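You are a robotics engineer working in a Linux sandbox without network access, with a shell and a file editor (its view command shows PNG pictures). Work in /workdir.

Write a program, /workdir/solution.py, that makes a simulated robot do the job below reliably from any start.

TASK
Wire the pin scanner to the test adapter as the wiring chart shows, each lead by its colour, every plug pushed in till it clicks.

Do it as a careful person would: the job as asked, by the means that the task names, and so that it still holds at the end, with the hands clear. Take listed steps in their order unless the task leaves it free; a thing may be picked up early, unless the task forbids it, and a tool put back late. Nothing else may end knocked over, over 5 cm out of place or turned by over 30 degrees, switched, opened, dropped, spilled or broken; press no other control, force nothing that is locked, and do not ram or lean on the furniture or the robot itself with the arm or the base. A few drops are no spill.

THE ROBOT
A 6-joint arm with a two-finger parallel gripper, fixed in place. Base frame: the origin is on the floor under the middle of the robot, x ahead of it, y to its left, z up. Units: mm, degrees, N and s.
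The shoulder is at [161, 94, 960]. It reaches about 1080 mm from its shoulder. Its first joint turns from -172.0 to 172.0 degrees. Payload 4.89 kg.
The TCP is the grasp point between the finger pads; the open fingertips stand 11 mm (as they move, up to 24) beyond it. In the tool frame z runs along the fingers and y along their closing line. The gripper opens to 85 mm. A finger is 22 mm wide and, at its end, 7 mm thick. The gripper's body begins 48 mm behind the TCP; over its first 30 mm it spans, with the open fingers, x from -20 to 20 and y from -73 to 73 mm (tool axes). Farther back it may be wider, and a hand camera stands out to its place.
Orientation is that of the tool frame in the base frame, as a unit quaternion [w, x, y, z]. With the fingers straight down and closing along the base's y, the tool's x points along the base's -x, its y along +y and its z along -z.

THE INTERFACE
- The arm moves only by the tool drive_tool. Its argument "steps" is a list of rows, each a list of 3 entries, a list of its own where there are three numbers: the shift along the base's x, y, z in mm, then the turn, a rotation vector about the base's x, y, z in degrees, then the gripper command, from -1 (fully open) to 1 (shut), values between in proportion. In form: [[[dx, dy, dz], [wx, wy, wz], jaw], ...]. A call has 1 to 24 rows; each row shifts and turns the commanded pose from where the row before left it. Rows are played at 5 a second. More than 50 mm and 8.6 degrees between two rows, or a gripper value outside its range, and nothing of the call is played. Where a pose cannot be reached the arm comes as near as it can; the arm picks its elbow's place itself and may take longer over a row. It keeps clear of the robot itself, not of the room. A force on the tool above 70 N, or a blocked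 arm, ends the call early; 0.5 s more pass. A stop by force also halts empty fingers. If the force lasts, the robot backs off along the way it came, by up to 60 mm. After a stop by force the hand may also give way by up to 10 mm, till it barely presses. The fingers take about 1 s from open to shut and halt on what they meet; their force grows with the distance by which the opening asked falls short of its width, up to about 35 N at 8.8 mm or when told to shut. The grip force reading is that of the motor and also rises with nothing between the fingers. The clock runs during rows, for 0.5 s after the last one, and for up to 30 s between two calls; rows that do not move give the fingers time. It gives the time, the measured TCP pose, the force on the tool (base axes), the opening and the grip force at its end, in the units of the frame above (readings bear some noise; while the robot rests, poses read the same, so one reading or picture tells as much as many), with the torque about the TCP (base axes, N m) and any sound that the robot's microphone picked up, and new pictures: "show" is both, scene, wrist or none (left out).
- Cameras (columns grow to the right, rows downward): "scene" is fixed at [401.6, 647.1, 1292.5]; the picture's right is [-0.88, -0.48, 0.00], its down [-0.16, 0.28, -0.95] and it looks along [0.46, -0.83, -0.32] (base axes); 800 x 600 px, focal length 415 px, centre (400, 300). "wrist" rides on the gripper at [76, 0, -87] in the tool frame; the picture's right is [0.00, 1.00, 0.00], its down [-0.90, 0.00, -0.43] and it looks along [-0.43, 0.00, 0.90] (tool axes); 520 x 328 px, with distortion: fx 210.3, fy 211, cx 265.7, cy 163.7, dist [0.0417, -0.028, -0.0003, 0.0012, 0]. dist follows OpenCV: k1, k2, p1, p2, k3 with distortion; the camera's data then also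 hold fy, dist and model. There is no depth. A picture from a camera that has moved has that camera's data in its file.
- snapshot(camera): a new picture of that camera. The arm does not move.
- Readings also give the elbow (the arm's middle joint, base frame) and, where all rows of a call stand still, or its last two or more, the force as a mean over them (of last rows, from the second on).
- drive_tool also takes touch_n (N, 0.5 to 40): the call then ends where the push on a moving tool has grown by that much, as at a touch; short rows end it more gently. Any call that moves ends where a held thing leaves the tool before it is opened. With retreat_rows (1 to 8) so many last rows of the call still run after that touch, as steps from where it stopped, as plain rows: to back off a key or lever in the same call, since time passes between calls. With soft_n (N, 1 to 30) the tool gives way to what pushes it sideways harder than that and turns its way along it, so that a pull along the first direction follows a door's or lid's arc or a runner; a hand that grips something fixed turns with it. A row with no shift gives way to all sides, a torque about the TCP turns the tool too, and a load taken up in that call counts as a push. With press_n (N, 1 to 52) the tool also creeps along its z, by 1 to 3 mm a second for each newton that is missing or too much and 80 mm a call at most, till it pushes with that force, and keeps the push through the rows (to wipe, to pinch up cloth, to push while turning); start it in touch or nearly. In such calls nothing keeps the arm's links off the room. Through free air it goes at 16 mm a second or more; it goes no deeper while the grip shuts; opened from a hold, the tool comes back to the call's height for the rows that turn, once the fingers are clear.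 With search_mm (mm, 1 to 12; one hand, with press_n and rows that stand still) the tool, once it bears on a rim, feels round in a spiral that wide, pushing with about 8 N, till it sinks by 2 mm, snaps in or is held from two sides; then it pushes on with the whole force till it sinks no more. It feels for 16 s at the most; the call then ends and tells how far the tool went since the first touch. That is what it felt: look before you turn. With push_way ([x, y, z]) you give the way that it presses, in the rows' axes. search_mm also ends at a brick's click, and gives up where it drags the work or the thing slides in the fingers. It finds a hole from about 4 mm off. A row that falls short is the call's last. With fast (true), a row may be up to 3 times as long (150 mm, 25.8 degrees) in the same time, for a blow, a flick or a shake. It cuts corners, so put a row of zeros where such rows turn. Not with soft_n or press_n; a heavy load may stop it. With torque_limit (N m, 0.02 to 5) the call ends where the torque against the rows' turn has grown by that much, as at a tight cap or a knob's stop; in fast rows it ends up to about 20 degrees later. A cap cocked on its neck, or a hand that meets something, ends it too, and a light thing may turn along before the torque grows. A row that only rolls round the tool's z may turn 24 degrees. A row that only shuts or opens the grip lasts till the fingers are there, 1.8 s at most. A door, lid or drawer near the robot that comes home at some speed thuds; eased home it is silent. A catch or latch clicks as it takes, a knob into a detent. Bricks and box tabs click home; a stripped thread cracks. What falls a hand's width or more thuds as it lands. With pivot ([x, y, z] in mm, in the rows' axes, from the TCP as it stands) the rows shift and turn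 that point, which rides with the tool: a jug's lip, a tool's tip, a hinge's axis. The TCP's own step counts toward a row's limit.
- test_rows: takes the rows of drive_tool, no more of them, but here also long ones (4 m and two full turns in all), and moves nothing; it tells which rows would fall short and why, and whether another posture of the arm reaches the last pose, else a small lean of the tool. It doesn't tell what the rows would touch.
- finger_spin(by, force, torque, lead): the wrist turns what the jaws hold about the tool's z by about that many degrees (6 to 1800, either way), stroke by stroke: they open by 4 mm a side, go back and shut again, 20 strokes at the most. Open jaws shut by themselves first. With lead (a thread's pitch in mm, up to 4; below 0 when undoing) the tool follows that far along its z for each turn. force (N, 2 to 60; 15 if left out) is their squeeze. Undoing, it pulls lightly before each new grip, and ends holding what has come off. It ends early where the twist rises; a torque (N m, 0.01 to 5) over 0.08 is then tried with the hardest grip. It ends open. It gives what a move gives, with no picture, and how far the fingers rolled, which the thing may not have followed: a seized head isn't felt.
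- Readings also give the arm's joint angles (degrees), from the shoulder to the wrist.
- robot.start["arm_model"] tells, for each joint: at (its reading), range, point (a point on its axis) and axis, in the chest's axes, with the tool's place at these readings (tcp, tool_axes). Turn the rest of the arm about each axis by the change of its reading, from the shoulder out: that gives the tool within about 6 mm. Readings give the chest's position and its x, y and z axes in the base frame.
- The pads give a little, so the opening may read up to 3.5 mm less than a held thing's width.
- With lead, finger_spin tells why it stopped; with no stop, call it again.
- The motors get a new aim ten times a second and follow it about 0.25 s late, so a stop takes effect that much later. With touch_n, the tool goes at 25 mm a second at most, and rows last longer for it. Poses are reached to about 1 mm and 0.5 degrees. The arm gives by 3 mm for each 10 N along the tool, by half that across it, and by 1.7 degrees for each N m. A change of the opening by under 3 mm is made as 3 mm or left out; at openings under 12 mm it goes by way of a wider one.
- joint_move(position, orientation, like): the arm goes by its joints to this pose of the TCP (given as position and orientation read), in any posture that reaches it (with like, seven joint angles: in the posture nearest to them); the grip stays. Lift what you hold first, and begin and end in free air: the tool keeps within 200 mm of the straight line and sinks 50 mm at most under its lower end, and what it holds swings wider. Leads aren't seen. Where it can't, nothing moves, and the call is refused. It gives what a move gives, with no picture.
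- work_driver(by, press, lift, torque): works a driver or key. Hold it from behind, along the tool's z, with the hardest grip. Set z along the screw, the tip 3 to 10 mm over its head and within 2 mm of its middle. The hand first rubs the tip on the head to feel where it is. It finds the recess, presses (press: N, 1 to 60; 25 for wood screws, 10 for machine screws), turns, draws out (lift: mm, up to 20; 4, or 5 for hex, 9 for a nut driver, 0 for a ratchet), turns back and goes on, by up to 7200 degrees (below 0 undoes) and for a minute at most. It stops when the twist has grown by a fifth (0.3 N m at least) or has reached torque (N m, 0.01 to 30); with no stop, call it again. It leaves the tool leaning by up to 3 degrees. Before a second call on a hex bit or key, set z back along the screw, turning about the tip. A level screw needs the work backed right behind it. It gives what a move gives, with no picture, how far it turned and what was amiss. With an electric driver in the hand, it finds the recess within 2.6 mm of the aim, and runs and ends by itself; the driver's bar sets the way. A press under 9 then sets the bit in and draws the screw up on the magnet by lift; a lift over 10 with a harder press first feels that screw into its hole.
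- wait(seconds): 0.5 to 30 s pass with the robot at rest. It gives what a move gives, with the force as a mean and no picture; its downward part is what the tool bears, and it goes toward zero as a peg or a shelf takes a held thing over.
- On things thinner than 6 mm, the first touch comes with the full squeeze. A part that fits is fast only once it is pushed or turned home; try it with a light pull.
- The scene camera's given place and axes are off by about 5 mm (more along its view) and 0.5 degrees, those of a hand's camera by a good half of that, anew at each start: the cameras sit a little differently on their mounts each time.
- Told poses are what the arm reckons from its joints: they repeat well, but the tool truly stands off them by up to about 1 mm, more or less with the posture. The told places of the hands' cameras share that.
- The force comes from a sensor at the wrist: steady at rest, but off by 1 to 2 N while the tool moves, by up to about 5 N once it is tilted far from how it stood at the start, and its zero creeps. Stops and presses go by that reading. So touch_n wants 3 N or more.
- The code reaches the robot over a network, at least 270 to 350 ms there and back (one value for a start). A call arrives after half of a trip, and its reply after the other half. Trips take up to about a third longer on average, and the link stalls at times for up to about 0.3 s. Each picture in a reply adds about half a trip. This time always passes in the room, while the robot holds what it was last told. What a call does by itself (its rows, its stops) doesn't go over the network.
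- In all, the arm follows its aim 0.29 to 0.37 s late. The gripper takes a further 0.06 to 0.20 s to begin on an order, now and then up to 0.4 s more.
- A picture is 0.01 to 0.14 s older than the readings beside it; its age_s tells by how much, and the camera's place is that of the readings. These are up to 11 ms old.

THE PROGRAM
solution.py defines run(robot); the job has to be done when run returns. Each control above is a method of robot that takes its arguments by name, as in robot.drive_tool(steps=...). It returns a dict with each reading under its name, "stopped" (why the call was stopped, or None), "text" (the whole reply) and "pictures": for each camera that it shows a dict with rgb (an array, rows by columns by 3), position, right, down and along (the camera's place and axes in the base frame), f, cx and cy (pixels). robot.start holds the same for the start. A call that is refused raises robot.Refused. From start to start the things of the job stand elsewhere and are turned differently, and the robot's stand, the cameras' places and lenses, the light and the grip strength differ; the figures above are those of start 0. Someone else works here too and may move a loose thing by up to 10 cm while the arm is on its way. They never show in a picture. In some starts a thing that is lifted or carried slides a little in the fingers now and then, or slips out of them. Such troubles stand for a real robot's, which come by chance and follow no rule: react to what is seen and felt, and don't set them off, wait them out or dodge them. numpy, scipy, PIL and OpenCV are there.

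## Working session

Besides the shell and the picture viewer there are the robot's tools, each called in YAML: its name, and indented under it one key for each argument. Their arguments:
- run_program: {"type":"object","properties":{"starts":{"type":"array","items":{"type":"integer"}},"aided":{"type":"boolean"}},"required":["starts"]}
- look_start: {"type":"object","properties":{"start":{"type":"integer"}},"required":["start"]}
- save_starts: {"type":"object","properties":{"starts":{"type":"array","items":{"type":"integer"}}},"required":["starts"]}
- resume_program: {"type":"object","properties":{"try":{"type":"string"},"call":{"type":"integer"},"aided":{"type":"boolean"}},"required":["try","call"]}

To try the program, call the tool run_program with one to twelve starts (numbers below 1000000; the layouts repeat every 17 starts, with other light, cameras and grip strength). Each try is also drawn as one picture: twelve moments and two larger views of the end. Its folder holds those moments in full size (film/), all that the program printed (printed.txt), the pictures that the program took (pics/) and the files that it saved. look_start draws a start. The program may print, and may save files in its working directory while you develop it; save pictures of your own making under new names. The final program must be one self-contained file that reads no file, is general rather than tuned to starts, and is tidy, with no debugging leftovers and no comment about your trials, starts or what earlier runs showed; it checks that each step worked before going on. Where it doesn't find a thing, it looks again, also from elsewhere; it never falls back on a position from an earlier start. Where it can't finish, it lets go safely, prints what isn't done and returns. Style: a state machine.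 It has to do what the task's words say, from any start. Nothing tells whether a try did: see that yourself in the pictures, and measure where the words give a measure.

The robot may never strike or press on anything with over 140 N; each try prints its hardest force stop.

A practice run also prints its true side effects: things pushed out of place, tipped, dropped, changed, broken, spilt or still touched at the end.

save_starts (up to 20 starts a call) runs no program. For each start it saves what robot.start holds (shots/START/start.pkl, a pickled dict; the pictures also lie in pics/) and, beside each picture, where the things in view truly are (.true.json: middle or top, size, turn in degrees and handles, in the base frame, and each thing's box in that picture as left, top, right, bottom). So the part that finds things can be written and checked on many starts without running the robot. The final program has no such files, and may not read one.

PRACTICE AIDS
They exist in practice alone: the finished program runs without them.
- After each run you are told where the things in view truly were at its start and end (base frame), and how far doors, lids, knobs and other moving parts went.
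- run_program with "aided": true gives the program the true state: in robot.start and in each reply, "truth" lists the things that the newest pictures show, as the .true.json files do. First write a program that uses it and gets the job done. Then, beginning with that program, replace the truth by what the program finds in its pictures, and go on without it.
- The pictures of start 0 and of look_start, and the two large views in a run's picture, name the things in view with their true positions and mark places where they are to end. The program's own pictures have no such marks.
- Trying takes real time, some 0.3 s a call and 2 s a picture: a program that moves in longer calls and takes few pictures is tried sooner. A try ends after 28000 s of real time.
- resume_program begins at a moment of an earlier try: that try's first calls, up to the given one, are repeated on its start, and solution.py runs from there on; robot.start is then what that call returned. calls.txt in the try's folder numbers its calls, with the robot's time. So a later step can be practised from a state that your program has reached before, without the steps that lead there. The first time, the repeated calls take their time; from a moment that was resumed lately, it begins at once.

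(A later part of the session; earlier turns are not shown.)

View /workdir/v/b63.png

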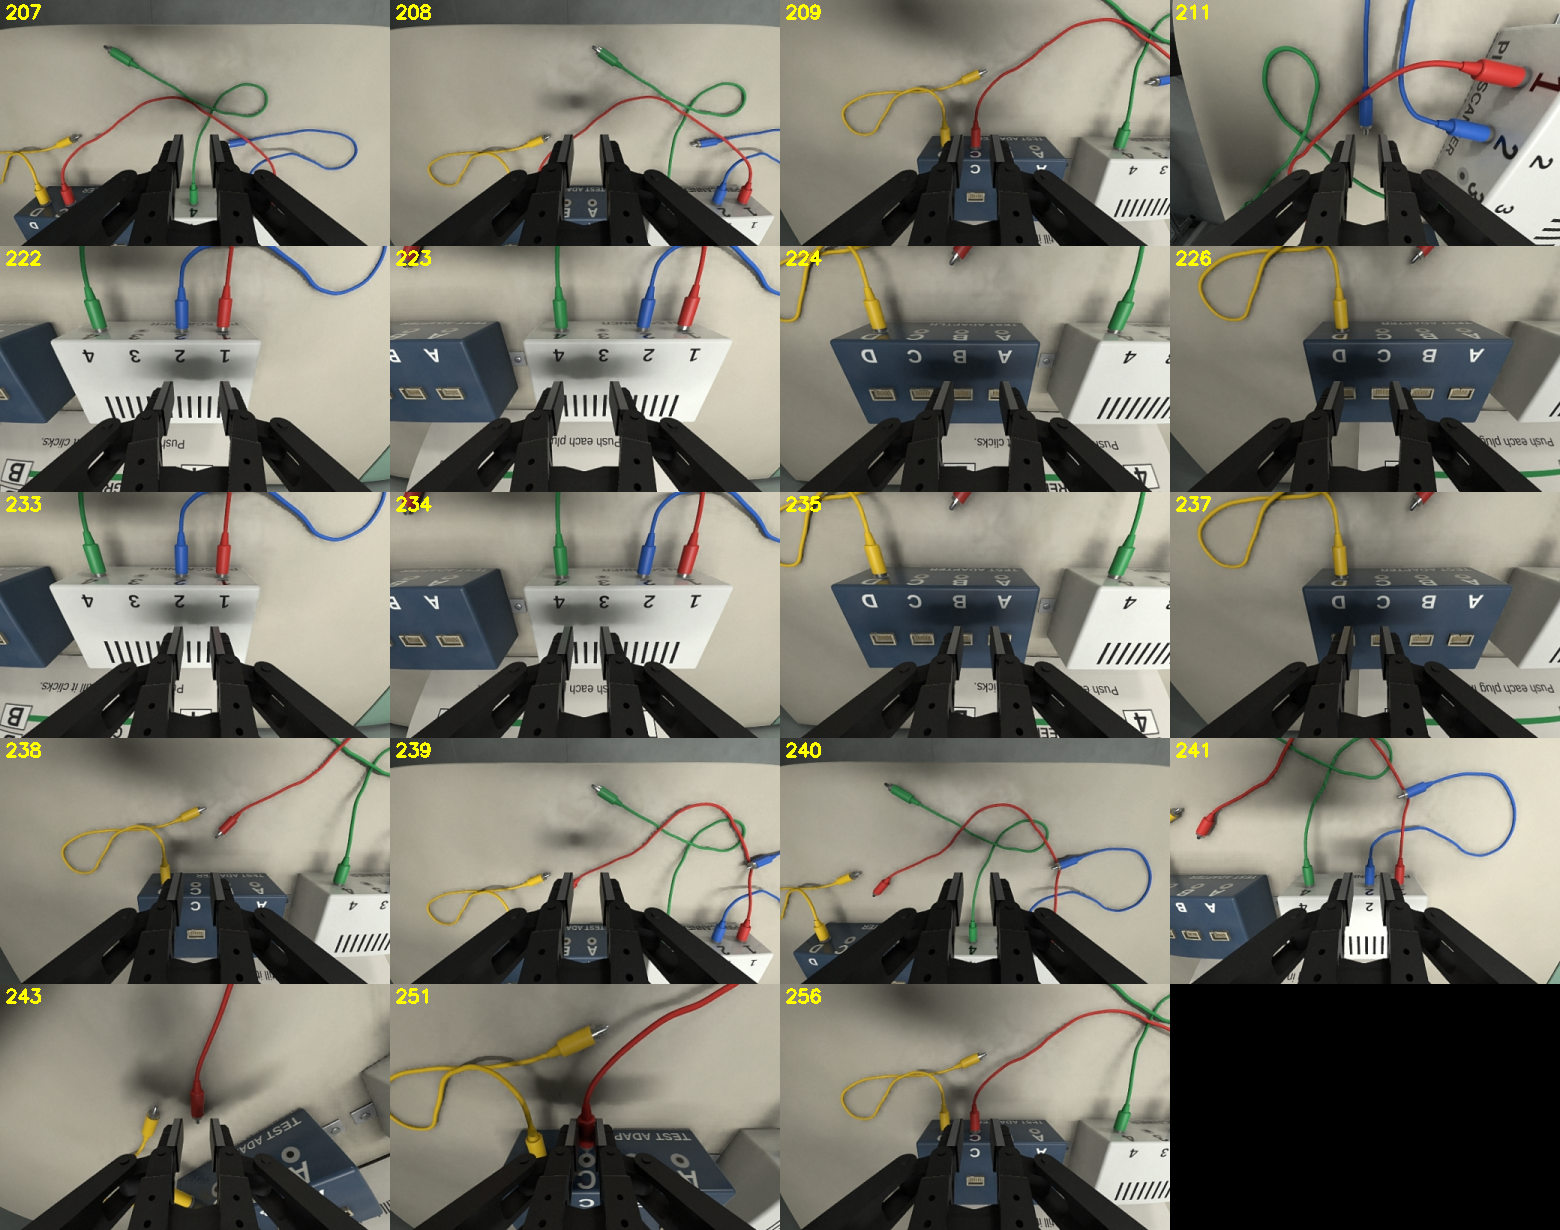

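View /workdir/v/ball.png

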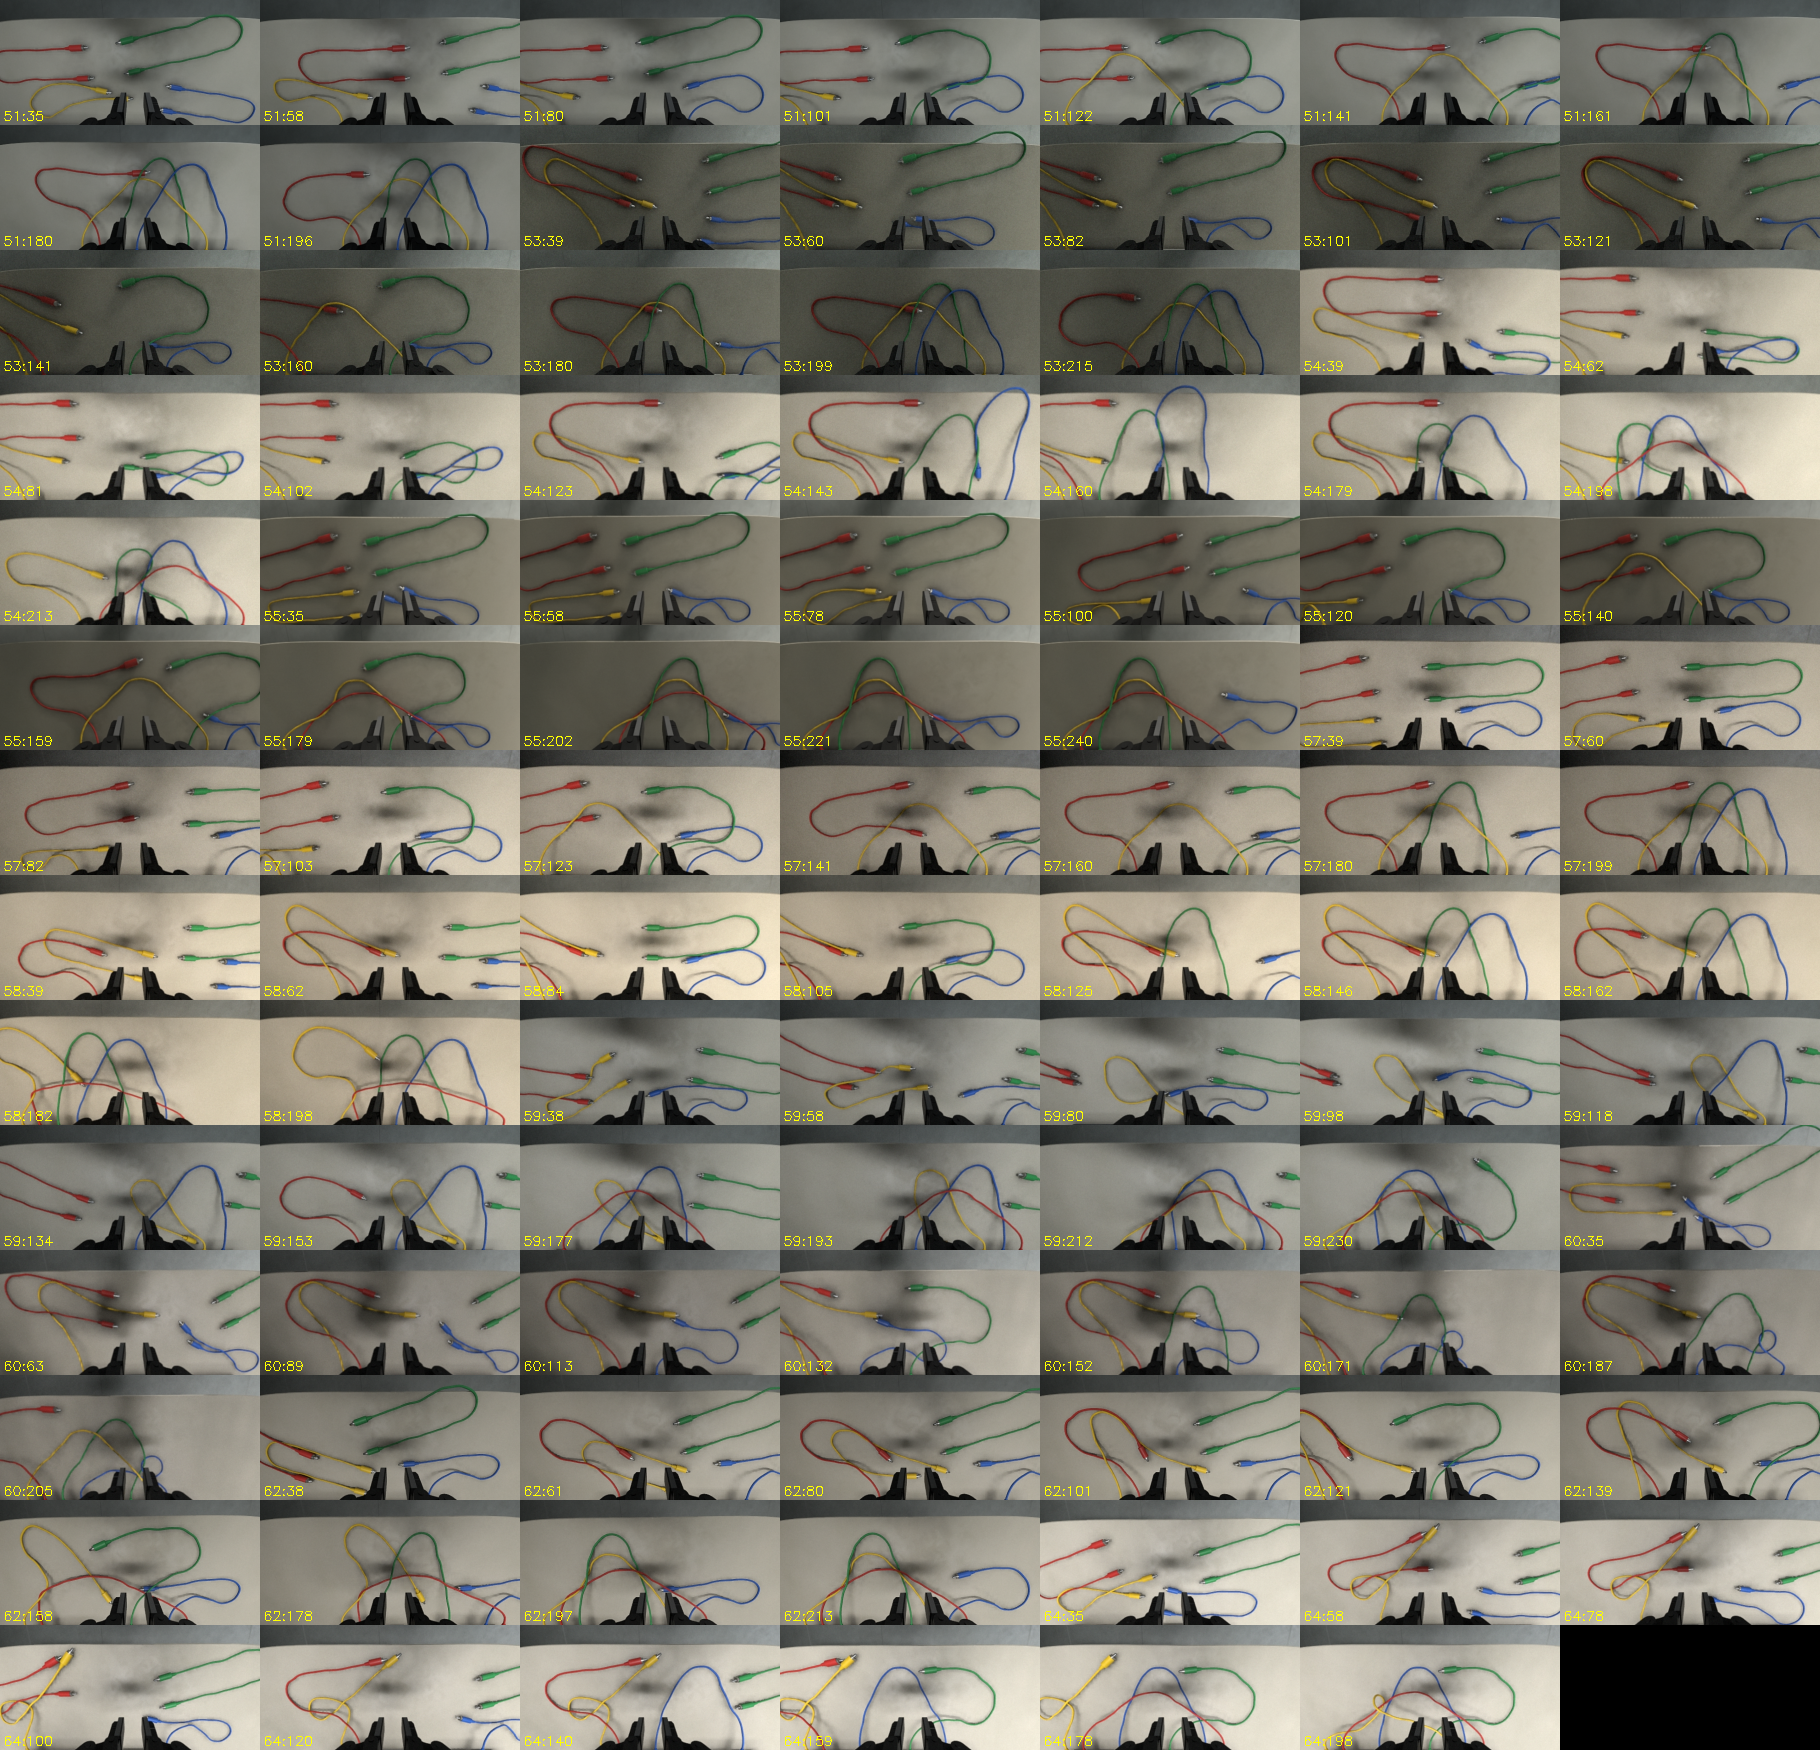

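```bash
cd /workdir && cmp solution.py runs/017_start64/solution.py && echo "solution.py is the file that was tried" && cat runs/017_start*/printed.txt | sort | uniq -c
```

```text
solution.py is the file that was tried
     12 All plugs have clicked home.
```

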